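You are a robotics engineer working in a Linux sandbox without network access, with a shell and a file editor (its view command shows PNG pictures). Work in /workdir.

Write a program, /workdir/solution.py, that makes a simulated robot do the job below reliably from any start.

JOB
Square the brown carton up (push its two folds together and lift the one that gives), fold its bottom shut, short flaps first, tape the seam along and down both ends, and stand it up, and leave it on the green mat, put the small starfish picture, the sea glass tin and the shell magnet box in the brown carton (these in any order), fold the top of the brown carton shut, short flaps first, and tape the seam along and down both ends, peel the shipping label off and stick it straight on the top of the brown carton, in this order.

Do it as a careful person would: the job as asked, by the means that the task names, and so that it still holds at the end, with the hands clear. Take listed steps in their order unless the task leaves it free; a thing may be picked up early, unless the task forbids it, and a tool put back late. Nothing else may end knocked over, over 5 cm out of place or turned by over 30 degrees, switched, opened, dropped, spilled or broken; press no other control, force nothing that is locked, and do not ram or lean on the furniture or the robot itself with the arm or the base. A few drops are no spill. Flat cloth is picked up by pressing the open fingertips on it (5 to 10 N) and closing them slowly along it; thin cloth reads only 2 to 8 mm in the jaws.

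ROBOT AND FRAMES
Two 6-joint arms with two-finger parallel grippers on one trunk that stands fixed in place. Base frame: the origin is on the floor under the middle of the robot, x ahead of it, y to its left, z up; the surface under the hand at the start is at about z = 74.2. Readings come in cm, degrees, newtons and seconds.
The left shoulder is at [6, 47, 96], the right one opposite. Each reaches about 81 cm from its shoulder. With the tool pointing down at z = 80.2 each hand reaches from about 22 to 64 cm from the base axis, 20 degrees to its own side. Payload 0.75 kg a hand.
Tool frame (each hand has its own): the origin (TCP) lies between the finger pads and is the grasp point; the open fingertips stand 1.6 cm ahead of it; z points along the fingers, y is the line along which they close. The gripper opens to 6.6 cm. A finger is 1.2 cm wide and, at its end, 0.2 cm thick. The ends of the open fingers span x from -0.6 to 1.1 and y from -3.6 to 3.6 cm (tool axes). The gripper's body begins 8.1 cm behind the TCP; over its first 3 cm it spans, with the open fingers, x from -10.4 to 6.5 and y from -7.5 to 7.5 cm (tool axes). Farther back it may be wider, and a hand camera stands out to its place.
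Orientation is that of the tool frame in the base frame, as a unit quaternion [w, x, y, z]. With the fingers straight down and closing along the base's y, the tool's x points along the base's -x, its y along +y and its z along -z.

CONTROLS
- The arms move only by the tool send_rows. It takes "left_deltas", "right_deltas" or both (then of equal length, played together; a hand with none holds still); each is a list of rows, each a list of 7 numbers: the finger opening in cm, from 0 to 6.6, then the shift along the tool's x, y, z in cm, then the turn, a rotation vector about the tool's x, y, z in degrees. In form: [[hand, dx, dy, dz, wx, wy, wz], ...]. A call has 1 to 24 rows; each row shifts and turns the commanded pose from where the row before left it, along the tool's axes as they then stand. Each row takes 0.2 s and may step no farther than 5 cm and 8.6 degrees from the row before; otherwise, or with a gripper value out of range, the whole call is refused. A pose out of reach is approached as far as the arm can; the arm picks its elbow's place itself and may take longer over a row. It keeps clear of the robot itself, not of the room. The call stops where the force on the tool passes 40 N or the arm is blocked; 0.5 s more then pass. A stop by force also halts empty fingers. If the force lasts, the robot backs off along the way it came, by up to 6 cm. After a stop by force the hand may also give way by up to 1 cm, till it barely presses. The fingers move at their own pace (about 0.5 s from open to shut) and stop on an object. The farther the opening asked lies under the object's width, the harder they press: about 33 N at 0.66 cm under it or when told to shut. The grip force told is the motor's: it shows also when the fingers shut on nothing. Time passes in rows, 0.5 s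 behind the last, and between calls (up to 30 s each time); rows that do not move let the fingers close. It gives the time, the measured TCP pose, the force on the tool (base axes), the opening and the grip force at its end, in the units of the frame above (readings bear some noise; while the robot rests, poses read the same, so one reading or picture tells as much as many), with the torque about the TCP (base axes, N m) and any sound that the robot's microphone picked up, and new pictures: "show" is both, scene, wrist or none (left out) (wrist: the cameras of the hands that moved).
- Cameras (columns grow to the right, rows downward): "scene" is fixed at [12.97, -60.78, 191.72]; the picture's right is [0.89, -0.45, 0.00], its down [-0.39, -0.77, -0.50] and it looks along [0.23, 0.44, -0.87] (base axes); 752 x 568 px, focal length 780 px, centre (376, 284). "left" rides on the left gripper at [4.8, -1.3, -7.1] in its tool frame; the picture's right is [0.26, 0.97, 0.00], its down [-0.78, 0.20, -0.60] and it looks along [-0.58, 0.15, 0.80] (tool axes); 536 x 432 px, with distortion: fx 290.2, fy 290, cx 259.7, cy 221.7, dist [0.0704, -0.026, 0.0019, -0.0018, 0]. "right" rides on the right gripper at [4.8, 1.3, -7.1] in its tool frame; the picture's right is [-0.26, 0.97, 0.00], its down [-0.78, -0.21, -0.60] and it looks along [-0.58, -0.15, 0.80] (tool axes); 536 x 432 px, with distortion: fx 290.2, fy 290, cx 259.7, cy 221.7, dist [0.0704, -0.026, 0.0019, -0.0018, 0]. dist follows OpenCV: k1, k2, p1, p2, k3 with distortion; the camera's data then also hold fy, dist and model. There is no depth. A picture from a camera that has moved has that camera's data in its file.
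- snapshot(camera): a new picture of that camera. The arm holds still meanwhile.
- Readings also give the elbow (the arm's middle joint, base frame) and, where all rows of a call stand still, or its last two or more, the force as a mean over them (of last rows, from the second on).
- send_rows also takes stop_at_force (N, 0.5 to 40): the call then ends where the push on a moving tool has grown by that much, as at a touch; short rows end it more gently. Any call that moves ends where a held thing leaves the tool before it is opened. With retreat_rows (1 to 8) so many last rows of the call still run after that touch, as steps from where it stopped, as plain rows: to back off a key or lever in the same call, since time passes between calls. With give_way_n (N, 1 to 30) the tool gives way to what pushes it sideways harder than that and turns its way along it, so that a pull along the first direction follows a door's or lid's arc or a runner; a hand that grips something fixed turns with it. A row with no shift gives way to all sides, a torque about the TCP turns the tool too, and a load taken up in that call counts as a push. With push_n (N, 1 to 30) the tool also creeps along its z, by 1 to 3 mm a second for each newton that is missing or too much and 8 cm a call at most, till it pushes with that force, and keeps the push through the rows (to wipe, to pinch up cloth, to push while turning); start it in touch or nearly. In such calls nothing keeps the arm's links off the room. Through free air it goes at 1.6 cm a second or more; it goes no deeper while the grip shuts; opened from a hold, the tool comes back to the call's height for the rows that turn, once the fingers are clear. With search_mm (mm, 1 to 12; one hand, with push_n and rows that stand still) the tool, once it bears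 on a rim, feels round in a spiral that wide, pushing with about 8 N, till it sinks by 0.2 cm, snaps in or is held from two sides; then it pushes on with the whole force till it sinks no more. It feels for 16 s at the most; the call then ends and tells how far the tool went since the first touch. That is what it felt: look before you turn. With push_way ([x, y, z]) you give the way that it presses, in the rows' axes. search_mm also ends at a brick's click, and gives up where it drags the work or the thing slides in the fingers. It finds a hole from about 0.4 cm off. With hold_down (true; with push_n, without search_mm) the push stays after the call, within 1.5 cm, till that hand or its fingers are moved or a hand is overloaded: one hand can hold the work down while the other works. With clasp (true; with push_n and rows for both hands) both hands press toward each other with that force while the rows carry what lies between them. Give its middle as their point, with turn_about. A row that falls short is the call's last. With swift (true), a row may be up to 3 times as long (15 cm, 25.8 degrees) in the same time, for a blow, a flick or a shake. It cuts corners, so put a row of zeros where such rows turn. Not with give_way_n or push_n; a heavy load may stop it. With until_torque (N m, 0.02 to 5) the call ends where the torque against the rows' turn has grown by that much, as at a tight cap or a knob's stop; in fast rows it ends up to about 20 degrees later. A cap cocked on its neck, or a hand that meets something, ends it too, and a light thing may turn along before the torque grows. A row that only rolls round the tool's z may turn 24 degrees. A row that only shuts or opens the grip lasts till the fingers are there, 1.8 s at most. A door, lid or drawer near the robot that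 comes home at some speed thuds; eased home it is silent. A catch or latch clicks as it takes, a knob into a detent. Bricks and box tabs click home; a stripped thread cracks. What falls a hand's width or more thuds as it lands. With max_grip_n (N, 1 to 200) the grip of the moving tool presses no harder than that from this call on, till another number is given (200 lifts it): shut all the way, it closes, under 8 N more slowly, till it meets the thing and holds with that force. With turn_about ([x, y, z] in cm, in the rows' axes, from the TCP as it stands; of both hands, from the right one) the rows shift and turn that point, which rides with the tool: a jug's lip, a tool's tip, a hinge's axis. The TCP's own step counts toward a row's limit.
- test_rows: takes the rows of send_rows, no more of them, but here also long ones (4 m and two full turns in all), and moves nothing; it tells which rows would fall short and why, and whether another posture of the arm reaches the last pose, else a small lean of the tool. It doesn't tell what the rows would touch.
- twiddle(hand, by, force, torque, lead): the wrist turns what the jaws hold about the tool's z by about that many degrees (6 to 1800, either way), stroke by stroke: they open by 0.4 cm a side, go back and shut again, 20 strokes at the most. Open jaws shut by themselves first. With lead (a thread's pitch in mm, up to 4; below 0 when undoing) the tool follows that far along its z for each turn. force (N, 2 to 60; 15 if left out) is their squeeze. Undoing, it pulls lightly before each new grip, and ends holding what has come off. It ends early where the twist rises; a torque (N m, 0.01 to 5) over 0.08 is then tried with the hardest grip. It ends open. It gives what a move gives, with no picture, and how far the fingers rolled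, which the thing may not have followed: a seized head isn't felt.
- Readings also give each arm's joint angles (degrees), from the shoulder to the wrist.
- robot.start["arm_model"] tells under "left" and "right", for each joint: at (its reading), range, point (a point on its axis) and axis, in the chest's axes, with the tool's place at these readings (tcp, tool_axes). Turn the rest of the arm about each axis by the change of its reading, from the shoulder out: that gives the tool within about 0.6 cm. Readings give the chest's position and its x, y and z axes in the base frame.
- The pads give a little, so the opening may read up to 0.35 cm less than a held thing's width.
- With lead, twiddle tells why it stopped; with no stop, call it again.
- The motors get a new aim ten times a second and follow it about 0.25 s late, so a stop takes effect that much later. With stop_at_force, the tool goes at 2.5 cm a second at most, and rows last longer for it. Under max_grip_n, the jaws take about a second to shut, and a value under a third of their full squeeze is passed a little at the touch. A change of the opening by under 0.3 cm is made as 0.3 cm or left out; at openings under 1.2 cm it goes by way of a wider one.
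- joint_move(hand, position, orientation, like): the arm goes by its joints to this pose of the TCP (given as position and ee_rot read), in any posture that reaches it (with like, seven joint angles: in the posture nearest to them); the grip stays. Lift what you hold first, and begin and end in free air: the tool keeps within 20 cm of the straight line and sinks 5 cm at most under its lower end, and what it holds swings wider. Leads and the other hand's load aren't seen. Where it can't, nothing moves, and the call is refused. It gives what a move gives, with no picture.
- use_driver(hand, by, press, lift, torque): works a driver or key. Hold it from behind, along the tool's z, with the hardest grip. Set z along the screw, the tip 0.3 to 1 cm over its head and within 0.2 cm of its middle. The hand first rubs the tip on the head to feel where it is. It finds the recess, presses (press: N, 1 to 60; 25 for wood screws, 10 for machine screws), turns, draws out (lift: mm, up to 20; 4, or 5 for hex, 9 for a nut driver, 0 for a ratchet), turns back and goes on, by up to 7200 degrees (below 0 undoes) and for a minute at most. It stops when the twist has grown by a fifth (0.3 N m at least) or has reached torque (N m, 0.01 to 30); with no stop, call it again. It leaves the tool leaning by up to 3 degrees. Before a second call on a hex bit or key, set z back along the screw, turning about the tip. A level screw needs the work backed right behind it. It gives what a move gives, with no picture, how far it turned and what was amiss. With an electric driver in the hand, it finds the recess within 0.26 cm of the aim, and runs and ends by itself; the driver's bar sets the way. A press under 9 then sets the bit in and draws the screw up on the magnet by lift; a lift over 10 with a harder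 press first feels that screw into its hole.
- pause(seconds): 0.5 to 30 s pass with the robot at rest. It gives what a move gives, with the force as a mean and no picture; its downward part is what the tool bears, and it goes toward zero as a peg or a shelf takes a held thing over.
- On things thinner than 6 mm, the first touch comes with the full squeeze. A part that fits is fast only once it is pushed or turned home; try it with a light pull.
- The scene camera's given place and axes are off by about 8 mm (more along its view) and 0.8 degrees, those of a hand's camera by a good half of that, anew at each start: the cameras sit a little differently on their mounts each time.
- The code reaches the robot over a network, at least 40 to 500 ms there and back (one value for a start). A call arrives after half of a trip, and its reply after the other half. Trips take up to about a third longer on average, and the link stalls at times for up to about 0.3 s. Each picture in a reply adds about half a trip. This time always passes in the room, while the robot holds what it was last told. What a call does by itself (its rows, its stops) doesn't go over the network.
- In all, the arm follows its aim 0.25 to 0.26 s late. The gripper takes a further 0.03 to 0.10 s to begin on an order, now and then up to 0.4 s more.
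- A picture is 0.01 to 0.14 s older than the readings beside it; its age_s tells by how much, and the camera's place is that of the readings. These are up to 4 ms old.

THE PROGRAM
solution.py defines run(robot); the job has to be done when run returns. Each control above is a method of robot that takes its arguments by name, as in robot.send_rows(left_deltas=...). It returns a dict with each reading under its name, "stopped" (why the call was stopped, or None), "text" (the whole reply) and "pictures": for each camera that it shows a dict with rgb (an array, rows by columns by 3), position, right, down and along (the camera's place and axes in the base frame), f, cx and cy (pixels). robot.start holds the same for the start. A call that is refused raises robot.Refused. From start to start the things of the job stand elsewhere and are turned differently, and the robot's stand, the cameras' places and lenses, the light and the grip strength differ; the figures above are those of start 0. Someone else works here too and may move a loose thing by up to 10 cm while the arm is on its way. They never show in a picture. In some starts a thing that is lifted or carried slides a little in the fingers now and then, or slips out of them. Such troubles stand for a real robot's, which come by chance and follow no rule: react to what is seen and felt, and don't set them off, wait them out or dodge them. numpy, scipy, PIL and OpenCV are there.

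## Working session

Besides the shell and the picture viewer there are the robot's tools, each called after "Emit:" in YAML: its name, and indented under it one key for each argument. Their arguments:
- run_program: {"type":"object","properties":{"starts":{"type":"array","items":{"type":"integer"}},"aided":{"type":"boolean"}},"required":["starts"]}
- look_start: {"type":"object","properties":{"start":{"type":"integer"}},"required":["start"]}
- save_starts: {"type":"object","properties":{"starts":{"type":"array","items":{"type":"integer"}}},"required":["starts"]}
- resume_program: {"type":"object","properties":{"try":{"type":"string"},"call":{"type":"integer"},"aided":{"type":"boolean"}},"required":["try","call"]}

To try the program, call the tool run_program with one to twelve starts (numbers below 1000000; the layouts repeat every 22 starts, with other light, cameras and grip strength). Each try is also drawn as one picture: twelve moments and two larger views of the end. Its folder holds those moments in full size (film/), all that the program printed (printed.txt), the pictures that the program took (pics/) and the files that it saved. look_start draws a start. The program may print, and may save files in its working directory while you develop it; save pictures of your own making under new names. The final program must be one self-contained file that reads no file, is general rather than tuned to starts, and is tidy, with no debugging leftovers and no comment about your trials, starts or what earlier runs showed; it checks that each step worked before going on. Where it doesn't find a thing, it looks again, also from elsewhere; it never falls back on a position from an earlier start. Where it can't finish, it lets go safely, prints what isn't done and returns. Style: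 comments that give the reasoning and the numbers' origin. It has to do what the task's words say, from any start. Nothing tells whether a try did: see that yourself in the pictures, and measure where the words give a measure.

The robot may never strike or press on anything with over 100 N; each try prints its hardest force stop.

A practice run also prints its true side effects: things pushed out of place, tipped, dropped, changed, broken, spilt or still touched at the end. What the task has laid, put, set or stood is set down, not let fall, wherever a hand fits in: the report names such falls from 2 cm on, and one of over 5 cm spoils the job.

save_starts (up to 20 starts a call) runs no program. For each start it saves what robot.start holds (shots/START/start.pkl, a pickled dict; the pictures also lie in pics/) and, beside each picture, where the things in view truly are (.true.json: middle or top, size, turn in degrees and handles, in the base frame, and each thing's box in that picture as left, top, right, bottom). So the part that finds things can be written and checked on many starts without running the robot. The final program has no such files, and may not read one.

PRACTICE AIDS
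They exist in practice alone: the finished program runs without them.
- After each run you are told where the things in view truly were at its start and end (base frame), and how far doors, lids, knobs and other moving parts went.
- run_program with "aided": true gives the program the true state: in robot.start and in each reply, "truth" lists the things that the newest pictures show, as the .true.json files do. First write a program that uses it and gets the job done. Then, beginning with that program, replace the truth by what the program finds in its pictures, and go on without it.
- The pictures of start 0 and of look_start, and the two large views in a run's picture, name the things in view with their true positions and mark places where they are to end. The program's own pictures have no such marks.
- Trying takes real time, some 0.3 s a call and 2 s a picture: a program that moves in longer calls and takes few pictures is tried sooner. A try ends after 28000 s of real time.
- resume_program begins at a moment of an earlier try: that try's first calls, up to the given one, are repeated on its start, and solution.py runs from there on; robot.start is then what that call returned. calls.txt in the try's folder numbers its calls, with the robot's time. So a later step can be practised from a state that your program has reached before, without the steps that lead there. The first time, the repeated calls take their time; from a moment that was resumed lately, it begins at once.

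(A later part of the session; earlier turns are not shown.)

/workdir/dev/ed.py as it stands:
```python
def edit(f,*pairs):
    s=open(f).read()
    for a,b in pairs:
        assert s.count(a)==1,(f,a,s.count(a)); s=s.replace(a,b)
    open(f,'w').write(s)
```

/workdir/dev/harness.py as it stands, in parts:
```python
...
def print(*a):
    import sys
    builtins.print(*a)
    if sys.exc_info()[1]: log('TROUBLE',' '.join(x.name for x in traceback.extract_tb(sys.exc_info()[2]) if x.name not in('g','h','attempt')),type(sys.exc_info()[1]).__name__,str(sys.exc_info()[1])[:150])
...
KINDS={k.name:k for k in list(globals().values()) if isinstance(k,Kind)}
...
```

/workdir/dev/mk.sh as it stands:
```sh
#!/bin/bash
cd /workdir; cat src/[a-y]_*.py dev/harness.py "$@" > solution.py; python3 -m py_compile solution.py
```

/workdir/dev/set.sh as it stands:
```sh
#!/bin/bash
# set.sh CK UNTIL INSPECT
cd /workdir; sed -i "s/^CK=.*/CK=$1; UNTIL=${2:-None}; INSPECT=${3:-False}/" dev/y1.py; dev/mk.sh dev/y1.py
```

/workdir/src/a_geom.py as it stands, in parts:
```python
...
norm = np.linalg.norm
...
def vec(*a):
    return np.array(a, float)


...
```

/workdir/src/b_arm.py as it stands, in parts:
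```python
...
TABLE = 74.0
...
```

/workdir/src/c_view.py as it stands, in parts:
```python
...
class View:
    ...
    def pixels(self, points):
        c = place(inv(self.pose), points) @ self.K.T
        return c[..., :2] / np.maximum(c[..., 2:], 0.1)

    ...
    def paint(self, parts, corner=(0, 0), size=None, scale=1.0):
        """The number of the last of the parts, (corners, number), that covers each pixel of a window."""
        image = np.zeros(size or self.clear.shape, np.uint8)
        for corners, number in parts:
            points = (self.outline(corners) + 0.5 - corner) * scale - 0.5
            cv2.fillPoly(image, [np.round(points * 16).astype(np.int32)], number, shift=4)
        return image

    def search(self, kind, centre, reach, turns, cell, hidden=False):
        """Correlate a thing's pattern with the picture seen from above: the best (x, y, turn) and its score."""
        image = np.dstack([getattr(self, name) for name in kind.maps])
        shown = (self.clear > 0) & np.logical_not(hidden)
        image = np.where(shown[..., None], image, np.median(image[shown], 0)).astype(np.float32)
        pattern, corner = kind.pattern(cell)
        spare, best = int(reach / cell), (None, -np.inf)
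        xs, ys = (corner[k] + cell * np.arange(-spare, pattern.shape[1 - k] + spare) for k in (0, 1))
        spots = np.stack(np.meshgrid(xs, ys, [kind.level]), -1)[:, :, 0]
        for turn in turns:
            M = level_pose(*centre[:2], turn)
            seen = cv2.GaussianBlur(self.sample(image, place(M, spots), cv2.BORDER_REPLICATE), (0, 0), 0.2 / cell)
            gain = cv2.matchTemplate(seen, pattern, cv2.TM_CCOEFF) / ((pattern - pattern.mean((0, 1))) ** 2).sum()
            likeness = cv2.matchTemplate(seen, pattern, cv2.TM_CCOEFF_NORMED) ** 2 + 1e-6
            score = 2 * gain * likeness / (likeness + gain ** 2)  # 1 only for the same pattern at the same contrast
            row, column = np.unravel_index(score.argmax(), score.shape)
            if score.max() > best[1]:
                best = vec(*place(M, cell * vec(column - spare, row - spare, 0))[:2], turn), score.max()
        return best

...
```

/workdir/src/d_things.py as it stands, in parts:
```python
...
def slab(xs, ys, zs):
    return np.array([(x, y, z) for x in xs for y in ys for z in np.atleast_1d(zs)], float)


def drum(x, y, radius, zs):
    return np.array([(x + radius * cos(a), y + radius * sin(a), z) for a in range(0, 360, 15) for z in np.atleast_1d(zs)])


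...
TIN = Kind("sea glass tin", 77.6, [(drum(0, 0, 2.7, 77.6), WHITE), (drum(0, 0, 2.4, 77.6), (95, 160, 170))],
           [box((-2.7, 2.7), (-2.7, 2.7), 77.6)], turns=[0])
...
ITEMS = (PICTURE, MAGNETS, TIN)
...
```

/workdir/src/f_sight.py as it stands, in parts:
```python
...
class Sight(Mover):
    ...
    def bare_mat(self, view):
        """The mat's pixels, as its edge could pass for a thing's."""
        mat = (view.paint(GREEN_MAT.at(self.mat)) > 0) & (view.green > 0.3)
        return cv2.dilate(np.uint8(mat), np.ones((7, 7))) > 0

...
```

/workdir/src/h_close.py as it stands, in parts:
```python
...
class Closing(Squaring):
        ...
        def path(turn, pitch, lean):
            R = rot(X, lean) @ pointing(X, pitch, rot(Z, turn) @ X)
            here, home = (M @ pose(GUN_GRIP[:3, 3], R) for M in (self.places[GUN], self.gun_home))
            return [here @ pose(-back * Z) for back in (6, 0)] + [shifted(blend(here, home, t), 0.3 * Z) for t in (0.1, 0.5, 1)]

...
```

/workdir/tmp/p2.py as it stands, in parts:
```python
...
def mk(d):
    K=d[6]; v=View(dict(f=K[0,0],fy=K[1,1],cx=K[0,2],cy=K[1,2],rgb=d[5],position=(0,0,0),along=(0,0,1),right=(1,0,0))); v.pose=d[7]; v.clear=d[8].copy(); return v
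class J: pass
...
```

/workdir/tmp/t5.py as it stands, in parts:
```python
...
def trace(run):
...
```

```bash
cd /workdir && cat src/i_turn.py src/j_load.py src/k_label.py
```

```text
# ----------------------------------------------------------------------------
# Turning the carton over and opening it wide.
# ----------------------------------------------------------------------------
class Turning(Closing):
    def loading_place(self):
        """Between the arms, wholly on the mat, and within the left hand's reach from end to end."""
        return self.carton.but(x=max(38, self.mat[0, 3] - 6), y=2, turn=-85)

    def clasp_pose(self, carton, arm, roll, lift, out=0.0, pitch=10):
        """Both open fingertips on an end wall, in line with the centre of weight, with the carton rolled so far.

        Tipped by more than 12 degrees they would skid on the card.  The hands are set off sideways against
        each other: whichever tips touch first, three of them will.
        """
        weight = 1.6  # from the walls' middle toward the top flaps
        height = carton.frame[2, 3] + (weight if carton.stance == "on bottom" else -weight)
        frame = level_pose(carton.x, carton.y, carton.turn, height + lift) @ pose(R=rot(X, roll))
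        spot = arm.side * vec(-HALF_LONG - CARD - out, 1.65, 0)
        return frame @ tip_at(spot, pointing(arm.side * X, 90 - pitch * cos(roll), Z))

    def clasp_way(self, carton, arm, roll):
        """Down beside an end wall and on to it."""
        return [self.clasp_pose(carton, arm, roll, *at) for at in ((12, 2.5, 30), (1, 2), (0, 0))]

    def clasp_place(self, wanted, roll):
        """A place on the mat, near the one wanted, where the hands can come down so low."""
        def room(carton):
            return min(arm.room(self.clasp_way(carton, arm, roll), self.things()) for arm in self.arms)

        places = [wanted.changed((x, y, turn, 0)) for x in (0, -2, 2) for y in (0, -2, -4, -6) for turn in (0, 10, -10)]
        places.sort(key=lambda c: 2 * abs(c.x - wanted.x) + abs(c.y - wanted.y) + abs(c.turn - wanted.turn) / 4)
        return max(places, key=lambda carton: min(room(carton), 0.5))

    def turning_paths(self, carton, goal):
        def path(arm, sense):
            # 7 cm up, the flaps swing clear of the mat and the hands of what lies beside it.
            way = vec(goal.x - carton.x, goal.y - carton.y, goal.turn - carton.turn, 0)
            rolling = [self.clasp_pose(carton.changed(way * roll / 180), arm, sense * roll, 7) for roll in range(0, 181, 15)]
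            return self.clasp_way(carton, arm, 0) + rolling + [self.clasp_pose(goal, arm, 180, 1.5)] + self.clasp_way(goal, arm, 180)[::-1]

        options = [{arm: path(arm, sense) for arm in self.arms} for sense in (1, -1)]
        return max(options, key=lambda paths: min(arm.posture(path)[1] for arm, path in paths.items()))

    def turn_over(self):
        def run(part, step, turn=5, **options):
            self.go({arm: path[part] for arm, path in paths.items()}, step, turn, **options)

        if self.carton.stance == "on bottom":
            return
        self.slide_carton(self.clasp_place(self.loading_place().but(y=-2), 0))
        goal = self.clasp_place(self.loading_place().but(stance="on bottom", flaps=(0, 0, 0, 0)), 180)
        paths = self.reach_for_carton(lambda carton: self.turning_paths(carton, goal), 6.6)
        run(1, 1.5)
        self.settle(*self.arms)
        run(2, 0.5)
        self.press(self.from_both_sides((14, 0, 0)))
        for part in (np.s_[3:6], np.s_[6:13], np.s_[13:-3]):
            run(part, 1.2)
            if norm(place(self.left.read, TIP) - place(self.right.read, TIP)) < 2 * HALF_LONG - 2:
                raise Slipped("the carton slipped from between the hands")
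        run(-3, 0.4)
        run(-2, 0.5, push=self.from_both_sides((0, 0, 0)))
        run(-1, 2)
        self.carton = goal
        self.park(*self.arms)
        self.find_carton(flaps=(3, 3, 3, 3))

    def spread_long_flaps(self):
        """The hand's cameras need the room.  Both at once and by their middles, or the carton would slide or spin."""
        def pose_for(carton, arm, angle, gap=0.0):
            return self.bending_pose(carton, arm.side * vec(-1, HALF_SHORT, 0), -arm.side * X, arm.side * Y, angle, gap, 36)

        if max(self.carton.flaps[2:]) < -30:
            return
        self.pinch_and_bend(pose_for, Y, self.loading_place())
        self.crease(pose_for, Y, 96)
        self.carton = self.carton.but(flaps=(0, 0, -52, -52))
        self.park(*self.arms)
        self.find_carton(flaps=(0.1, 0.1, 15, 15))
        if max(self.carton.flaps[2:]) > -30:
            raise Trouble("the long flaps do not stay spread")


# ----------------------------------------------------------------------------
# Putting the three things in: side by side, across the carton.
# ----------------------------------------------------------------------------
# Place along the carton, and the hand's lean toward the middle that keeps its body off the short flap.
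SLOTS = {PICTURE: (6.6, 20), MAGNETS: (-6.6, -20), TIN: (0, 0)}
PITCH = 6  # toward the camera's side, which leaves both cameras the same room over the long flaps


class Loading(Turning):
    item = None  # what the left hand holds: its kind, where it lay and the way down to there
    covered = 0  # see floor_covered()

    def picking_path(self, kind, M):
        """Over a thing and down round its long sides, as upright as its neighbours allow."""
        def path(turn, pitch, lean):
            R = rot(X, lean) @ pointing(-X, PITCH + pitch, X)
            grip = M @ level_pose(0, 0, turn) @ tip_at(Z * (TABLE + 2 * kind.boxes[0][1][2] - 2.1), R)
            return [grip @ pose((3, 0, -11)), grip @ pose(-4 * Z), grip]

        slants = sorted(((pitch, lean) for pitch in range(-40, 31, 10) for lean in (0, 10, -10)), key=norm)
        paths = [path(turn, *slant) for slant in slants for turn in range(0, 360, 30 if kind is TIN else 180)]
        return self.left.roomiest(paths, self.things(but=kind) + self.carton.boxes(), 1)

    def pick_up(self, kind):
        """Returns the thing's corners in the tool frame."""
        left, (body, half) = self.left, kind.boxes[0]
        for trust in (False, False, True, True):
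            path = self.reach_for(left, kind, lambda M: self.picking_path(kind, M), 6.6)
            self.go({left: path[1]}, 1.5)
            self.settle(left, within=0.15)
            if (trust or self.is_still_there(left, kind)) and self.creep(left, path[2]):
                break
            self.go({left: path[1::-1]}, 1.5)
        else:
            raise Trouble("the fingers do not get round the %s" % kind.name)
        self.settle(left, within=0.15)
        self.set_grip(0, left, max_grip_n=22)
        corners = block(inv(left.read) @ self.places[kind] @ body, half)
        self.item = kind, self.places.pop(kind), path
        left.carry(2 * half[1] - 0.9, np.column_stack([corners, np.ones(len(corners))]))
        self.nudge(left, 2 * Z, 0.7)
        self.nudge(left, 6 * Z, 1.5)
        return corners

    def slot_path(self, carton, kind, corners):
        """From above the flaps down to where the thing's lowest corner is just over the floor."""
        along, lean = SLOTS[kind]
        floor = MAT + CARD * (2 if along else 1) + 0.25  # the short flaps do not reach to the middle

        def path(side, back):
            R = rot(Z, carton.turn) @ rot(Y, -lean) @ pointing(-side * Y, PITCH, side * Y)
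            spots = corners @ R.T
            at = place(carton.frame, (along, 0, 0)) - spots.mean(0)
            down = pose((at[0], at[1], floor - spots[:, 2].min()), R)
            above = tip_at(place(carton.rim, (0, 0, FLAP + 4.5)), rot(carton.frame[:3, 1], lean - back) @ R)
            return [above] + [down @ pose(-up * Z) for up in (7, 2.5, 0)]

        paths = [path(side, back) for back in (10, 20, 30) for side in (-1, 1)]
        return max(paths, key=lambda path: min(self.left.room(path[:-1], []), 2))

    def put_in(self, kind):
        left = self.left
        corners = self.pick_up(kind)
        path = self.reach_for_carton(lambda carton: {left: self.slot_path(carton, kind, corners)}, 0)[left]
        self.go({left: path[1:3]}, 1.2)
        self.settle(left)
        self.creep(left, path[3])
        self.let_item_go()
        self.go({left: path[2::-1]}, 1.2)

    def let_item_go(self, least=0.0):
        self.item = None
        self.left.carry()
        self.set_grip(np.clip(self.left.width + 1, least, 6.6), self.left)

    def put_item_back(self):
        (kind, home, path), left = self.item, self.left
        self.approach({left: path}, 0)
        self.go({left: path[1]}, 1.5)
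        self.creep(left, path[2])
        self.let_item_go()
        self.places[kind] = home
        self.go({left: path[1::-1]}, 1.5)

    def floor_covered(self):
        """The area in cm2 that things cover of the carton's floor: they are paler and less brown than it."""
        view = self.look_from(self.left, self.carton.frame[:3, 3], 33)
        if view is None:
            raise Trouble("there is no looking into the carton")
        spots = place(self.carton.frame, slab(np.arange(-10.5, 10.6, 0.25), np.arange(-6.5, 6.6, 0.25), -1.7))[None]
        brown, shade, clear = (view.sample(image, spots) for image in (view.redness - view.blueness, view.shade, view.clear))
        floor = brown > np.percentile(brown, 75) - 0.2
        return (~floor * (shade > np.percentile(shade[floor], 25)) * clear).sum() / 16

    def load(self):
        left = self.left
        for kind in ITEMS:
            for _ in range(6):
                if kind not in self.places:
                    break
                try:
                    self.put_in(kind)
                except Slipped:
                    self.let_item_go(5.5)
                    self.go({left: left.aim @ pose(-5 * Z)})
                fallen, covered = pose((*left.read[:2, 3], 0)), self.floor_covered()
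                if covered > self.covered + 10:  # the tin, which is the smallest, covers 25
                    self.covered = covered
                else:
                    self.places[kind] = fallen
                    self.survey(left, [kind])
            else:
                raise Trouble("the %s could not be put in" % kind.name)
        self.park(left)


# ----------------------------------------------------------------------------
# The label.  A point of its way is (x, z, slope): where the pinched spot is, from
# the middle of the flat label, and how steeply the label runs down from there.
# ----------------------------------------------------------------------------
PINCH = (-4, 0.1, 15)
# The 9.7 cm beyond the pinch do not stretch, and droop by 14 degrees: both ways keep them just taut.
PEELING = ((-3.8, 1, 25), (-3, 2.5, 30), (-2, 4, 30), (-0.5, 6, 30), (1, 8, 30), (1.5, 12, 25))
LAYING = ((-1.9, 9, 25), (-1.9, 5.9, 25), (-2.8, 4.3, 25), (-3.5, 2.7, 25), (-3.9, 1.3, 23), (-4.1, 0.6, 22))
LEAVING = ((-4.1, 1.3, 22), (-8, 1.6, 22), (-11, 5, 22))
# One finger above the label and one under it, from straight ahead or aslant, with the camera on either side.
HOLDS = [tip_at(0 * Z, rot(Z, turn) @ axes(X, x=side * Y)) for turn in (0, -15, 15, -30, 30, -45, 45) for side in (1, -1)]


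def label_way(frame, points, hold):
    return [frame @ pose((x, 0, z), rot(Y, slope)) @ hold for x, z, slope in points]


class Labelling(Loading):
    hold = None  # the left tool's pose on the label while it has it

    def peeling_path(self, M, hold):
        path = label_way(shifted(M, LABEL.level * Z), ((-6, 9, 55), (-9, 1.5, 15), (-7.2, 0.8, 15), PINCH) + PEELING, hold)
        # The first pose has the whole label in the camera's view, beyond the fingers.
        return [path[0] @ pose(place(inv(path[0]) @ M, (1, 0, LABEL.level)) - (-2, 0, 11))] + path[1:]

    def label_room(self, M, carton, hold):
        """Room in cm for peeling and laying."""
        left, boxes = self.left, self.things(but=LABEL)
        ways = ((self.peeling_path(M, hold), boxes + carton.boxes()), (label_way(carton.top, LAYING + LEAVING, hold), boxes))
        return min(2, *(left.room(path, boxes) for path, boxes in ways))

    def labelling_place(self):
        """Wholly on the mat, and out of the way of the hand that fetches the label."""
        best = None
        for y, turn in ((0, -60), (0, -75), (-6, -60), (-6, -75), (0, -90), (-6, -90)):
            carton = self.carton.but(x=self.mat[0, 3] - 1, y=self.mat[1, 3] + y, turn=turn)
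            room = max(self.label_room(self.places[LABEL], carton, hold) for hold in HOLDS)
            if best is None or room > best[0]:
                best = room, carton
            if room == 2:
                break
        return best[1]

    def peel_label(self):
        left = self.left

        def choose(M):
            return self.peeling_path(M, max(HOLDS, key=lambda hold: self.label_room(M, self.carton, hold)))

        self.slide_carton(self.labelling_place())
        self.park(self.right, left)
        for _ in range(3):
            path = self.reach_for(left, LABEL, choose, 6.6)
            feeder, left.grip = self.places[LABEL], 3
            self.go({left: path[1:3]}, 1.2)
            self.settle(left)
            self.go({left: path[3]}, 0.6)
            self.settle(left)
            self.set_grip(0, left, max_grip_n=200)
            self.go({left: path[4:]}, 0.4)
            if self.spot(self.look(left), LABEL, feeder[:2, 3], 2) is None:
                self.hold = inv(label_way(shifted(feeder, LABEL.level * Z), [PINCH], np.eye(4))[0]) @ path[3]
                return left.carry(balls=[(0, 0, 5, 5), (0, 0, 9, 5)])
        raise Trouble("the label could not be peeled off")

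    def rubbing_pose(self, arm, x, y, z):
        """Closed fingertips on the carton's top, with the hands leaning apart."""
        toward, camera = (rot(Z, -15) @ X, -Z) if arm is self.left else (rot(Z, -50) @ -X, -Z)
        return self.carton.top @ tip_at(vec(x, y, z), pointing(toward, 40, camera))

    def lay_label(self):
        (left, right), hold = self.arms, self.hold
        if hold is None:
            return
        self.reach_for_carton(lambda carton: {left: label_way(carton.top, LAYING + LEAVING, hold)}, 0)
        self.hold = None
        left.carry()
        self.settle(left)
        self.go({left: label_way(self.carton.top, LAYING[1:], hold)}, 0.4)

        # The glue also holds the lower finger, so the right hand presses the far half on before that is drawn out.
        path = [self.rubbing_pose(right, x, 0, z) for x, z in ((6, 7), (4.5, 2), (4.5, 0), (1, 0))]
        self.approach({right: path}, 0)
        self.go({right: path[1]}, 1)
        self.settle(right)
        self.go({right: path[2]}, 0.5, push={right: -3 * Z})
        self.go({right: path[3]}, 0.5, push={right: self.carton.top[:3, :3] @ vec(-3, 0, -3)})
        left.grip = 1.5
        self.go({left: label_way(self.carton.top, LEAVING, hold)}, 0.35)
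        self.let_up(right)
        self.go({right: self.rubbing_pose(right, 3, 0, 3)}, 1)

    def smooth_label(self):
        """Outward with both hands at once, so that the carton stays in its place."""
        left, right = self.arms
        self.approach({arm: [self.rubbing_pose(arm, -arm.side * x, 0, z) for x, z in ((5, 6), (5, 0), (0, 0))]
                       for arm in (right, left)}, 0)
        for middle, y in ((-1.7, 0), (0, 2.6), (1.7, -2.6)):
            def both(out, z, shift=middle):
                return {arm: self.rubbing_pose(arm, shift - arm.side * out, y, z) for arm in self.arms}

            self.go(both(2.2, 1.5), 1)
            self.settle(left, right)
            self.go(both(2.2, 0), 0.5, push=self.from_both_sides((0, 0, -2.5)))
            self.go(both(5.4, 0, 0), 0.4, push=self.from_both_sides((-3, 0, -2.5)))
            self.let_up(left, right)
            self.go(both(5.4, 2, 0), 1)
        self.go(both(7, 7, 0))
        self.park(right, left)
        self.find_carton()
        self.check_label()

    def check_label(self):
        top = self.carton.top
        stuck = Kind("label", top[2, 3], [(slab((-5.7, 5.7), (-3.8, 3.8), 0), [1])], maps=["paper"])
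        (*_, turn), score = self.look().search(stuck, top[:2, 3], 2.5, self.carton.turn + np.arange(-20, 21), 0.2)
        if score < 0.5 or abs(turn - self.carton.turn) > 10:
            raise Trouble("the label is not straight on the carton's top")
```

```bash
cd /workdir && cat tmp/t5.py; python3 tmp/t5.py 078 2>&1 | cut -c1-220 | head -70
```

```text
import re,sys,glob,numpy as np
def trace(run):
    L=open(f'runs/{run}/log.txt').read().split('\n'); out=[]; c=None; heard={}
    for i,l in enumerate(L):
        m=re.match(r'(\d+) !! heard: (.*)',l)
        if m: heard[m[1]]=m[2]
        m=re.match(r'\s+carton \[(.*?) (.*?)\] turn (\S+).*err \[(\S+) (\S+)\] turn (\S+)',l)
        if m:
            x,y,t,ex,ey,et=map(float,m.groups()); C=re.search(r'C\[(.*?), (.*?), (.*?)\] y(\S+)',L[i+1]); c=(x-ex,y-ey,np.radians(t-et),et,float(C[3]) if C else 0)
        m=re.match(r'(\d+) .*r\[(.*?)\] e\[(.*?)\] F\[(.*?)\] g(\S+)',l)
        g=m and re.search(r'G\[(.*?)\] tw(\S+),(\S+)',L[i+1])
        if g and c:
            p,e,F=(np.array(m[k].split(),float) for k in(2,3,4)); u=np.array([np.cos(c[2]),np.sin(c[2])]); v=np.array([-u[1],u[0]]); a=np.array(g[1].split(),float); res=float(g[3])
            y=(p[:2]-c[:2])@v
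            out.append(dict(n=int(m[1]),x=(p[:2]-c[:2])@u,y=y,ty=y-a[2]-14.15*np.radians(res),z=p[2]-c[4]-4.8,lag=e[:2]@u,ly=e[:2]@v,F=F[:2]@u,g=float(m[5]),tw=float(g[2]),res=res,h=heard.get(m[1],''),et=c[3],a=a))
    return out
if __name__=='__main__':
  rows=[]
  for run in sorted(sum([glob.glob('runs/%s_*'%a) for a in sys.argv[1:]],[])):
    t=trace(run[5:]); last=0
    for k in range(4,len(t)-3):
        if 10.5<t[k]['x']<13.5 and t[k]['z']<-3.5 and t[k+1]['z']-t[k]['z']>0.7 and t[k]['n']>last+25:
            last=t[k]['n']; M=lambda key,a,b:np.mean([r[key] for r in t[k+a:k+b]])
            rows.append((M('ty',0,2),'%s %d ty %.1f (y %.1f lag %.1f) res %.1f et %.1f %s'%(run[5:],last,M('ty',0,2),M('y',0,2),M('ly',0,2),M('res',-3,2),t[k]['et'],''.join('R' if 'rip' in r['h'] else '.' for r in t[k:k+3]))))
  for r in sorted(rows): print(r[1])
078_start33 853 ty -0.1 (y -0.3 lag 0.0) res -1.4 et 0.0 RRR
078_start50 680 ty -0.0 (y 0.1 lag -0.2) res -0.4 et 0.2 R.R
078_start33 419 ty 0.7 (y -0.1 lag 0.0) res -2.4 et -0.0 .RR
078_start34 289 ty 0.7 (y 0.3 lag 0.0) res -1.8 et -0.1 R.R
078_start33 279 ty 0.7 (y -0.2 lag -0.1) res -2.8 et 0.3 .RR
078_start53 289 ty 0.7 (y 0.4 lag -0.1) res -2.4 et 0.1 .RR
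078_start54 673 ty 0.8 (y 0.1 lag -0.2) res -3.0 et -0.5 RRR
078_start54 285 ty 0.9 (y 0.4 lag -0.0) res -2.6 et -0.6 .RR
078_start50 297 ty 1.0 (y 0.5 lag -0.2) res -2.8 et -0.9 .RR
078_start40 287 ty 1.1 (y 0.0 lag -0.3) res -4.2 et -0.2 .RR
078_start38 683 ty 1.2 (y 0.0 lag -0.2) res -4.8 et 0.3 RRR
078_start38 285 ty 1.2 (y 0.2 lag -0.1) res -3.2 et 0.1 R.R
078_start27 846 ty 1.3 (y -0.2 lag -0.2) res -4.0 et 0.1 RRR
078_start26 813 ty 1.4 (y -0.4 lag -0.3) res -5.0 et 0.1 ...
078_start37 972 ty 1.5 (y 0.5 lag -0.2) res -4.0 et 1.2 ..R
078_start37 283 ty 1.5 (y 0.5 lag -0.1) res -3.8 et -0.7 ...
078_start27 281 ty 1.6 (y 0.2 lag -0.1) res -4.8 et -1.1 .R.
078_start27 424 ty 1.6 (y 0.3 lag -0.1) res -4.0 et 0.6 .R.
078_start37 514 ty 1.6 (y 0.2 lag -0.2) res -4.8 et -1.2 ...
078_start37 340 ty 1.6 (y 0.4 lag -0.2) res -4.2 et -0.4 ...
078_start26 1065 ty 1.7 (y 0.0 lag -0.0) res -4.8 et 0.3 ...
078_start27 786 ty 1.7 (y -0.2 lag -0.2) res -5.4 et 0.1 ...
078_start30 333 ty 1.8 (y 0.1 lag -0.3) res -5.6 et -0.2 ...
078_start26 280 ty 1.9 (y 0.1 lag -0.2) res -6.0 et -0.7 ...
078_start26 674 ty 2.1 (y -0.2 lag -0.2) res -7.4 et 0.1 ...
078_start37 398 ty 2.1 (y 0.7 lag -0.1) res -4.6 et -0.2 ...
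078_start33 785 ty 2.1 (y -0.6 lag -0.3) res -9.8 et -0.1 ...
078_start37 455 ty 2.3 (y 0.4 lag -0.2) res -5.6 et 0.1 ...
078_start30 504 ty 2.5 (y 0.5 lag -0.1) res -6.2 et 1.2 ...
078_start37 681 ty 2.5 (y 1.0 lag -0.3) res -4.8 et 2.9 ...
078_start37 807 ty 2.7 (y 1.4 lag -0.0) res -4.6 et 3.8 ...
078_start30 442 ty 3.2 (y 0.4 lag -0.2) res -9.6 et 1.4 ...
078_start30 565 ty 3.8 (y 0.3 lag -0.2) res -11.2 et 1.3 ...
078_start30 624 ty 4.2 (y 0.4 lag -0.3) res -11.6 et 1.4 ...
```

```bash
cd /workdir && cat > tmp/t6.py <<'E'
import sys,glob
sys.path.insert(0,'tmp')
from t5 import trace
for run in sorted(sum([glob.glob('runs/%s_*'%a) for a in sys.argv[1:]],[])):
    t=trace(run[5:]); last=0
    for k in range(4,len(t)-3):
        if 10.5<t[k]['x']<13.5 and t[k]['z']<-3.5 and t[k+1]['z']-t[k]['z']>0.7 and t[k]['n']>last+25:
            last=t[k]['n']; s=''
            seq=[r for r in t[k:k+45] if r['n']<last+60]
            if not any(r['x']<-10 and r['z']>-6 for r in seq): continue
            for r in seq:
                if r['x']<-20: break
                s+=' %.0f,%.0f%s'%(r['x'],r['z'],('R' if 'rip' in r['h'] else '')+('S' if 'snap' in r['h'] else ''))
            print(run[5:],'ty %.1f'%t[k]['ty'],s)
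E
python3 tmp/t6.py 078 076 | cut -c1-260
```

```text
076_start13 ty 0.3  13,-5 13,-3R 13,-0R 13,1 12,2 11,2 10,2R 1,2R -1,2R -1,2 -7,88R -11,88R -11,88 -13,87R -13,85 -13,85 -13,85 -13,85R -12,85 -12,81R -19,81
076_start13 ty -0.3  12,-5R 12,-3 12,-0R 12,0 11,2 10,1R 10,1 1,1R -1,1R -1,1 -6,80R -10,80R -11,80 -12,79R -13,78 -13,78 -13,78 -13,78 -12,78 -12,74RS -13,74 -19,74
076_start14 ty 0.5  12,-5 12,-4R 12,-0R 12,1 11,2 10,2 9,2R 0,2R -1,2R -1,2 -7,88R -12,88R -12,88 -13,86 -14,86 -13,85 -13,85 -13,85 -13,85 -13,85R -13,81R -14,81 -19,81
076_start19 ty 0.5  12,-5 12,-4R 12,-0R 12,0 11,2 10,1 1,1R -1,1R -1,1 -7,1R -12,1R -12,1 -13,-1R -14,-1 -13,-2 -13,-2 -12,-2 -12,-2 -12,-2 -12,-5R -13,-6 -19,-5
076_start19 ty -0.2  12,-5RS 12,-4RS 12,-0R 12,1 11,2 10,1 10,1R 0,1R -1,1R -0,1 -7,1R -12,0R -12,0 -13,-1R -13,-1 -12,-2 -12,-2 -12,-2 -15,3 39,-6
076_start19 ty -0.4  12,-5R 12,-3RS 12,0R 12,1 11,2 10,1 10,1R 1,1R -1,1R -1,1 -7,80R -12,80R -12,80 -12,79R -14,78 -13,78 -12,78 -12,78 -12,78 -12,78 -12,74R -14,74 -19,74
076_start2 ty -0.7  13,-5 12,-3R 12,0R 12,1 12,2 11,2 11,2R 1,2R -1,2R -1,2 -7,88R -12,88R -12,88 -13,87R -14,86 -13,85 -13,85 -13,85 -13,85 -13,82R -14,81 -20,82
076_start2 ty -0.7  12,-5RS 12,-3RS 12,-0R 12,1 12,2 11,2 11,2R 1,2R -0,2R -0,2 -7,2R -12,1R -12,1 -13,0R -14,-1 -13,-1 -13,-1 -13,-1 -13,-5RS -14,-5R -19,-5
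076_start22 ty 0.3  12,-4R 11,-3 11,1R 11,2 11,3 10,2 9,1R 0,1R -0,1 -0,1 -7,88RS -12,88R -12,87 -13,87 -14,86 -13,86 -13,86 -13,86 -13,86 -12,86R -12,85 -13,85 -19,84S
076_start23 ty 0.1  13,-5 12,-3R 12,-0R 12,1 12,2 11,2 10,1R 1,1R -1,1R -1,1 -7,1R -12,1R -12,1 -13,-0 -14,-1 -13,-1 -13,-2 -13,-2 -13,-2 -12,-1R -12,-5R -14,-6 -19,-5
076_start25 ty 0.2  13,-5 13,-3R 13,-0R 13,0 12,2 11,2 10,2R 1,2R -1,2R -1,2 -7,88R -11,88R -12,88 -13,87R -14,85 -13,85 -13,85 -13,85 -13,85R -13,81R -14,81 -19,81
076_start25 ty -0.2  13,-5R 12,-4RS 12,-1R 13,0 12,2 11,2R 11,2 1,1R -1,2R -1,1 -7,81R -12,80R -12,80 -13,79 -14,78 -13,77 -13,78 -13,77 -13,78 -13,78R -13,74RS -19,74
076_start28 ty 0.9  12,-5 12,-4R 12,0R 12,1 12,2 10,2 10,1R 1,1R -0,1R -0,1R -6,88R -10,88R -11,88 -13,86R -13,86 -13,85 -13,85 -12,85 -12,85 -12,82R -13,81 -19,81
076_start28 ty -0.0  12,-5R 12,-3 12,0R 12,1 12,2 11,1 9,1R 1,1R -0,1R -6,80R -12,80R -12,79R -14,79 -13,78 -12,78 -12,78 -12,78 -12,78 -13,74 -19,74
076_start32 ty 0.4  13,-4 13,-3R 13,0R 12,2 12,3 11,2 10,2R 1,2R -1,2R -1,2 -7,2R -12,1R -12,1 -13,1 -14,-1 -13,-1 -13,-1 -13,-1 -13,-1R -13,-5R -14,-5 -17,7 52,-15
076_start32 ty -0.2  12,-4RS 12,-3RS 12,-0R 12,1 12,2 10,2 9,2R 1,2R -1,2R -0,2 -7,81R -12,80R -13,80 -14,79 -13,78 -13,78 -13,78 -13,78R -13,74RS -14,74 -20,75
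076_start8 ty 0.4  13,-5 12,-4R 12,0R 12,0 12,2 10,2 10,1R 1,1R -1,1R -0,1 -7,1R -12,1R -12,1 -13,-0R -14,-1 -13,-2 -13,-2 -13,-2 -13,-2R -12,-5R -14,-6 -19,-5
078_start26 ty 1.8  12,-5 12,-4 12,-0 13,-4 12,-4 12,-4 12,-0 13,-4 12,-4 11,-3 12,1R 11,2 10,2 10,2 9,2 -1,1R -0,1 -6,88R -11,88R -12,87 -12,86R -13,86 -13,85 -12,85 -12,85 -12,85 -12,82R -13,81 -19,82
078_start26 ty 2.2  13,-5 13,-4 13,-0 14,-4 13,-4 12,-4 12,-1 14,-4 12,-5R 12,-4 12,-0RS 12,1 12,2 10,2 10,2 10,2 -1,2RS -1,1 -7,81R -12,80R -12,80 -13,79R -14,78 -13,78 -13,78 -13,78 -13,78 -13,74RS -14,74R -19,74
078_start26 ty 1.3  12,-5 12,-4 12,-1 14,-4 12,-5 12,-4 12,-1 14,-4 12,-4R 12,-1 12,1 12,2 10,2 10,1 10,2 -1,1RS -1,1 -7,80R -12,80R -12,80 -13,79R -14,78 -13,78 -13,78 -13,78 -13,78 -13,78 -12,74RS -14,74 -19,74
078_start27 ty 1.4  12,-5 12,-4R 12,-1 12,0 11,2 10,2 10,2 9,2 -1,1RS -1,1 -7,88R -12,87R -12,87 -13,86R -14,86 -13,85 -13,85 -13,85 -13,85 -12,85 -13,81 -19,81
078_start27 ty 1.5  12,-5 12,-4R 12,0 11,2 10,2 10,1R 8,2R -1,1R -1,1 -7,88R -12,87R -12,87 -13,86R -14,85 -13,85 -13,85 -13,85 -13,85 -13,85 -12,81R -14,81 -19,81
078_start27 ty 1.2  12,-5R 12,-4RS 12,-1R 12,0 11,2 10,2 10,1R 9,2 -1,1R -1,1 -6,80R -11,80R -12,80 -12,79R -13,78 -13,78 -13,78 -13,78 -13,78 -13,74RS -14,73 -19,74
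078_start33 ty 0.7  12,-5 12,-3R 12,-0R 12,0 10,2 10,1R 9,2 -1,1R -1,1 -7,1R -11,1R -11,1 -13,-0 -13,-1 -13,-1 -13,-1 -12,-1 -12,-5 -13,-6 -19,-5
078_start33 ty 0.7  12,-5 12,-3R 12,-0R 12,1 11,2 10,2 10,2R 9,2 -1,1R -1,1 -6,88R -11,88R -12,88 -13,86 -13,86 -13,85 -13,85 -12,85 -12,85R -12,81R -13,81 -19,81
078_start33 ty -0.3  12,-4R 12,-4RS 12,-0R 10,2 10,2R 8,2R -1,1R -1,1 -7,81R -12,80R -12,80 -13,79 -14,78 -13,78 -13,78 -13,78 -13,78 -13,78R -14,74R -19,74
078_start34 ty 0.6  12,-4R 12,-3 12,-0R 12,2 12,3 10,2 10,2R 8,2R -0,1R -0,1 -6,88R -11,88R -12,87 -13,86 -14,86 -13,86 -13,85 -13,86 -12,86 -12,86R -12,82R -14,81 -19,82
078_start38 ty 1.2  12,-5R 12,-3 12,-0R 12,1 12,2 10,2 10,2R 8,2R -1,1R -1,1 -7,88R -12,88R -13,86R -14,86 -13,85 -13,85 -13,85 -13,85 -13,85 -12,81R -14,81 -19,81
078_start38 ty 1.3  13,-5R 13,-4RS 13,-0R 13,1 12,2 10,2R 10,2 8,2R -1,2R -1,2 -7,81R -12,80R -12,80 -13,80R -14,78 -13,78 -13,78 -13,78 -13,78 -13,74RS -14,74 -20,74
078_start40 ty 0.9  12,-5 12,-3R 12,0R 12,1 12,3 10,2 10,2R 9,2 -1,1R -1,1 -7,1R -11,1R -12,1 -13,-0R -14,-1 -13,-1 -13,-2 -13,-1 -12,-1 -12,-5R -14,-5 -19,-5
078_start50 ty 1.0  12,-5 12,-4R 12,-1R 12,0 12,3 10,2 10,2R 9,2 -1,1R -1,1 -7,1R -11,1R -12,1 -12,-0R -13,-1 -13,-2 -13,-2 -12,-2 -12,-2R -12,-5R -13,-6 -19,-6
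078_start50 ty -0.0  12,-5R 12,-4 12,-1RS 12,0 12,2 10,2 10,2R 8,1R -1,1R -1,1 -7,80R -12,80R -12,80 -13,79R -14,78 -13,78 -13,78 -13,78 -13,78 -12,74RS -14,74 -19,74
078_start53 ty 0.6  12,-5 12,-4R 12,-0R 12,0 11,3 10,2 9,2R 7,2R -1,2R -1,1 -7,2R -11,1R -12,1 -13,-0R -14,-1 -13,-1 -13,-1 -13,-1 -13,-1 -13,-5R -14,-5 -19,-5
078_start54 ty 1.0  12,-5 12,-3R 12,-0R 12,1 11,3 10,2 10,2R 7,2R -1,1R -1,1 -7,1R -12,1R -12,1 -13,-0R -14,-1 -13,-1 -13,-1 -13,-2 -13,-2 -13,-1 -13,-5R -14,-6 -19,-5
078_start54 ty 0.7  12,-5R 12,-4RS 12,-0R 12,1 11,2 10,2 10,2R 9,2 -1,1R -1,1 -7,80R -11,80R -12,80 -13,79R -13,78 -13,78 -13,78 -13,78 -13,78 -12,74RS -14,73R -19,74
```

```bash
cd /workdir && cat tmp/p4.py; echo ------; cat tmp/p2.py; ls -la tmp/items.pkl; cat dev/ed.py
```

```text
exec(open('/workdir/tmp/p2.py').read().split("for f in (base")[0])
def table_level(v):
    pts=slab(np.arange(24,60,1.),np.arange(-60,60,1.),TABLE)[None]; ok=v.sample(v.clear*(1-v.green)*v.paper,pts)>0.5
    return np.median(v.sample(v.shade,pts)[ok])
def lit(v,k,top):
    light=np.exp(2*table_level(v))-8
    k.values=[tones(np.log(np.minimum(vec(*c)*light/150,top)/light)) for _,c in k.parts]; return light
for name,f,top in (('both',both,999),('both255',both,255),('clip255',clip,255),('both245',both,240)):
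    R={k.name:[] for k in ITEMS}; F={k.name:[] for k in ITEMS}
    for i,d in enumerate(D):
        j=J(); j.mat=d[3]; v=mk(d); h=f(v,Sight.bare_mat(j,v))
        for n,t in d[2].items():
            k=KINDS[n]; L=lit(v,k,top); fine,s=v.search(k,t['centre'],1.2,t['yaw']+np.arange(-6,7,3) if k is not TIN else [0],0.1,h)
            R[n].append((s,norm(fine[:2]-t['centre'][:2]),d[0][-7:],d[1],int(L)))
            if i%3==0 and top==255:
                hh=h|(v.paint([(drum(*t['centre'][:2],6.5,(74,77.5)),1)])>0)
                rough,_=v.search(k,t['centre'],25,k.turns,0.4,hh); fine,s=v.search(k,rough,1.2,rough[2]+np.arange(-6,7,3),0.1,hh); F[n].append(s)
    print(name)
    for n,r in R.items():
        r.sort(); print('  ',n,len(r),'med %.2f'%np.median([x[0] for x in r]),'err %.2f'%np.mean([x[1] for x in r]),[('%.2f'%x[0],*x[2:]) for x in r[:5]],'false',np.sort(F[n])[::-1][:5])
------
exec(open('/workdir/dev/ck.py').read())
D=pickle.load(open('tmp/items.pkl','rb'))
def mk(d):
    K=d[6]; v=View(dict(f=K[0,0],fy=K[1,1],cx=K[0,2],cy=K[1,2],rgb=d[5],position=(0,0,0),along=(0,0,1),right=(1,0,0))); v.pose=d[7]; v.clear=d[8].copy(); return v
class J: pass
def table_level(v):
    pts=slab(np.arange(24,60,1.),np.arange(-60,60,1.),TABLE)[None]; ok=v.sample(v.clear,pts)>0.5
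    return np.median(v.sample(v.shade,pts)[ok])
def base(v,h): return h
def clip(v,h): v.shade=np.maximum(v.shade,table_level(v)-0.12); return h
def off(v,h):
    onit=v.paint([(slab((19.5,95),(-70,70),TABLE),1)])>0
    return h|(~onit&(v.shade<table_level(v)-0.06))
def both(v,h): h=off(v,h); return clip(v,h)
for f in (base,clip,off,both):
    R={k.name:[] for k in ITEMS}
    for d in D:
        j=J(); j.mat=d[3]; v=mk(d); h=f(v,Sight.bare_mat(j,v))
        for n,t in d[2].items():
            k=KINDS[n]; fine,s=v.search(k,t['centre'],1.2,t['yaw']+np.arange(-6,7,3) if k is not TIN else [0],0.1,h)
            R[n].append((s,norm(fine[:2]-t['centre'][:2]),d[0][-7:],d[1]))
    print(f.__name__)
    for n,r in R.items():
        r.sort(); print('  ',n,len(r),'med %.2f'%np.median([x[0] for x in r]),'err %.2f'%np.mean([x[1] for x in r]),[('%.2f'%x[0],x[2],x[3]) for x in r[:5]])
-rw-r--r-- 1 agent agent 290283449 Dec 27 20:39 tmp/items.pkl
def edit(f,*pairs):
    s=open(f).read()
    for a,b in pairs:
        assert s.count(a)==1,(f,a,s.count(a)); s=s.replace(a,b)
    open(f,'w').write(s)
```

```bash
cd /workdir && cp -r src tmp/src_078 && cat > tmp/e1.py <<'E'
import sys; sys.path.insert(0,'dev')
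from ed import edit
edit('src/c_view.py',
('''        image = np.dstack([getattr(self, name) for name in kind.maps])
        shown = (self.clear > 0) & np.logical_not(hidden)
        image = np.where(shown[..., None], image, np.median(image[shown], 0)).astype(np.float32)
        pattern, corner = kind.pattern(cell)
''','''        image, (pattern, corner) = np.dstack([getattr(self, name) for name in kind.maps]), kind.pattern(cell)
        shown = (self.clear > 0) & np.logical_not(hidden)
        bare = shown & (self.card < 0.5) & (self.paint([(slab((24, 60), (-60, 60), TABLE), 1)]) > 0)
        table = np.median(image[bare if bare.sum() > 2000 else shown], 0)
        image = np.where(shown[..., None], image, table).astype(np.float32)
        if kind.maps[0] == "shade":  # shadows, and the dark beyond the table's edge, would outweigh a pale thing
            image[..., 0] = np.maximum(image[..., 0], table[0] + pattern[..., 0].min() - 0.1)
'''))
E
python3 tmp/e1.py && dev/set.sh None None False && cat > tmp/p5.py <<'E'
exec(open('/workdir/tmp/p2.py').read().split("for f in (base")[0])
R={k.name:[] for k in ITEMS}; F={k.name:[] for k in ITEMS}
for i,d in enumerate(D):
    j=J(); j.mat=d[3]; v=mk(d); h=Sight.bare_mat(j,v)
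    for n,t in d[2].items():
        k=KINDS[n]; fine,s=v.search(k,t['centre'],1.2,t['yaw']+np.arange(-6,7,3) if k is not TIN else [0],0.1,h)
        R[n].append((s,norm(fine[:2]-t['centre'][:2]),d[0][-7:],d[1]))
        if i%2==0:
            hh=h|(v.paint([(drum(*t['centre'][:2],6.5,(74,77.5)),1)])>0)
            rough,_=v.search(k,t['centre'],25,k.turns,0.4,hh); fine,s=v.search(k,rough,1.2,rough[2]+np.arange(-6,7,3),0.1,hh)
            near=[m for m,u in d[2].items() if norm(fine[:2]-u['centre'][:2])<4]
            F[n].append((round(float(s),2),near,np.round(fine[:2]).tolist(),d[0][-7:]))
for n,r in R.items():
    r.sort(); print('  ',n,len(r),'med %.2f'%np.median([x[0] for x in r]),'err %.2f'%np.mean([x[1] for x in r]),[('%.2f'%x[0],*x[2:]) for x in r[:6]],'\n      false',sorted(F[n])[::-1][:7])
E
time python3 tmp/p5.py
```

```text
   starfish picture 96 med 0.86 err 0.20 [('0.66', '_start2', 83), ('0.70', 'start25', 157), ('0.72', 'start26', 456), ('0.73', '_start2', 516), ('0.73', 'start14', 74), ('0.76', 'start19', 94)] 
      false [(0.55, ['sea glass tin'], [28.0, 25.0], '_start8'), (0.55, [], [30.0, 43.0], 'start26'), (0.55, [], [27.0, 28.0], 'start14'), (0.53, ['sea glass tin'], [29.0, 27.0], 'start14'), (0.53, [], [31.0, 25.0], 'start37'), (0.52, ['sea glass tin'], [31.0, 41.0], 'start53'), (0.51, ['sea glass tin'], [46.0, 32.0], 'start22')]
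   shell magnet box 83 med 0.83 err 0.18 [('0.33', 'start19', 78), ('0.33', 'start19', 85), ('0.52', 'start26', 456), ('0.64', 'start19', 71), ('0.64', 'start19', 94), ('0.68', 'start26', 499)] 
      false [(0.58, [], [28.0, 42.0], 'start27'), (0.56, [], [43.0, 26.0], 'start54'), (0.56, [], [41.0, 22.0], 'start37'), (0.56, [], [26.0, 42.0], 'start26'), (0.55, ['starfish picture'], [32.0, 28.0], 'start29'), (0.55, [], [51.0, 47.0], 'start33'), (0.54, [], [38.0, 26.0], 'start26')]
   sea glass tin 78 med 0.95 err 0.14 [('0.88', 'start33', 150), ('0.88', '_start8', 489), ('0.89', 'start14', 517), ('0.90', 'start33', 69), ('0.91', 'start19', 97), ('0.91', 'start38', 74)] 
      false [(0.5, ['starfish picture'], [48.0, 23.0], 'start38'), (0.49, [], [33.0, 23.0], 'start22'), (0.48, ['starfish picture'], [23.0, 28.0], 'start53'), (0.48, ['starfish picture'], [22.0, 29.0], 'start53'), (0.48, ['starfish picture'], [22.0, 29.0], 'start53'), (0.47, ['starfish picture'], [32.0, 32.0], 'start28'), (0.46, ['starfish picture'], [36.0, 23.0], 'start23')]
real	0m58.348s
user	0m56.397s
sys	0m0.839s
```

```bash
cd /workdir && cat > tmp/p6.py <<'E'
exec(open('/workdir/tmp/p2.py').read().split("for f in (base")[0])
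ims=[]
for d in D:
    if (d[0].endswith('start19') and d[1] in (71,78,85,94)) or (d[0].endswith('start26') and d[1] in (456,499)):
        v=mk(d); im=v.rgb.copy(); t=d[2].get('shell magnet box')
        if t:
            u=v.pixels(vec(*t['centre'])); cv2.circle(im,tuple(int(x) for x in u),45,(255,0,0),1)
        im[v.clear==0]//=2
        ims.append(im)
while len(ims)%3: ims.append(ims[0]*0)
cv2.imwrite('tmp/m.png',np.vstack([np.hstack(ims[k:k+3]) for k in range(0,len(ims),3)])[...,::-1])
E
python3 tmp/p6.py
```

```text
(no output)
```

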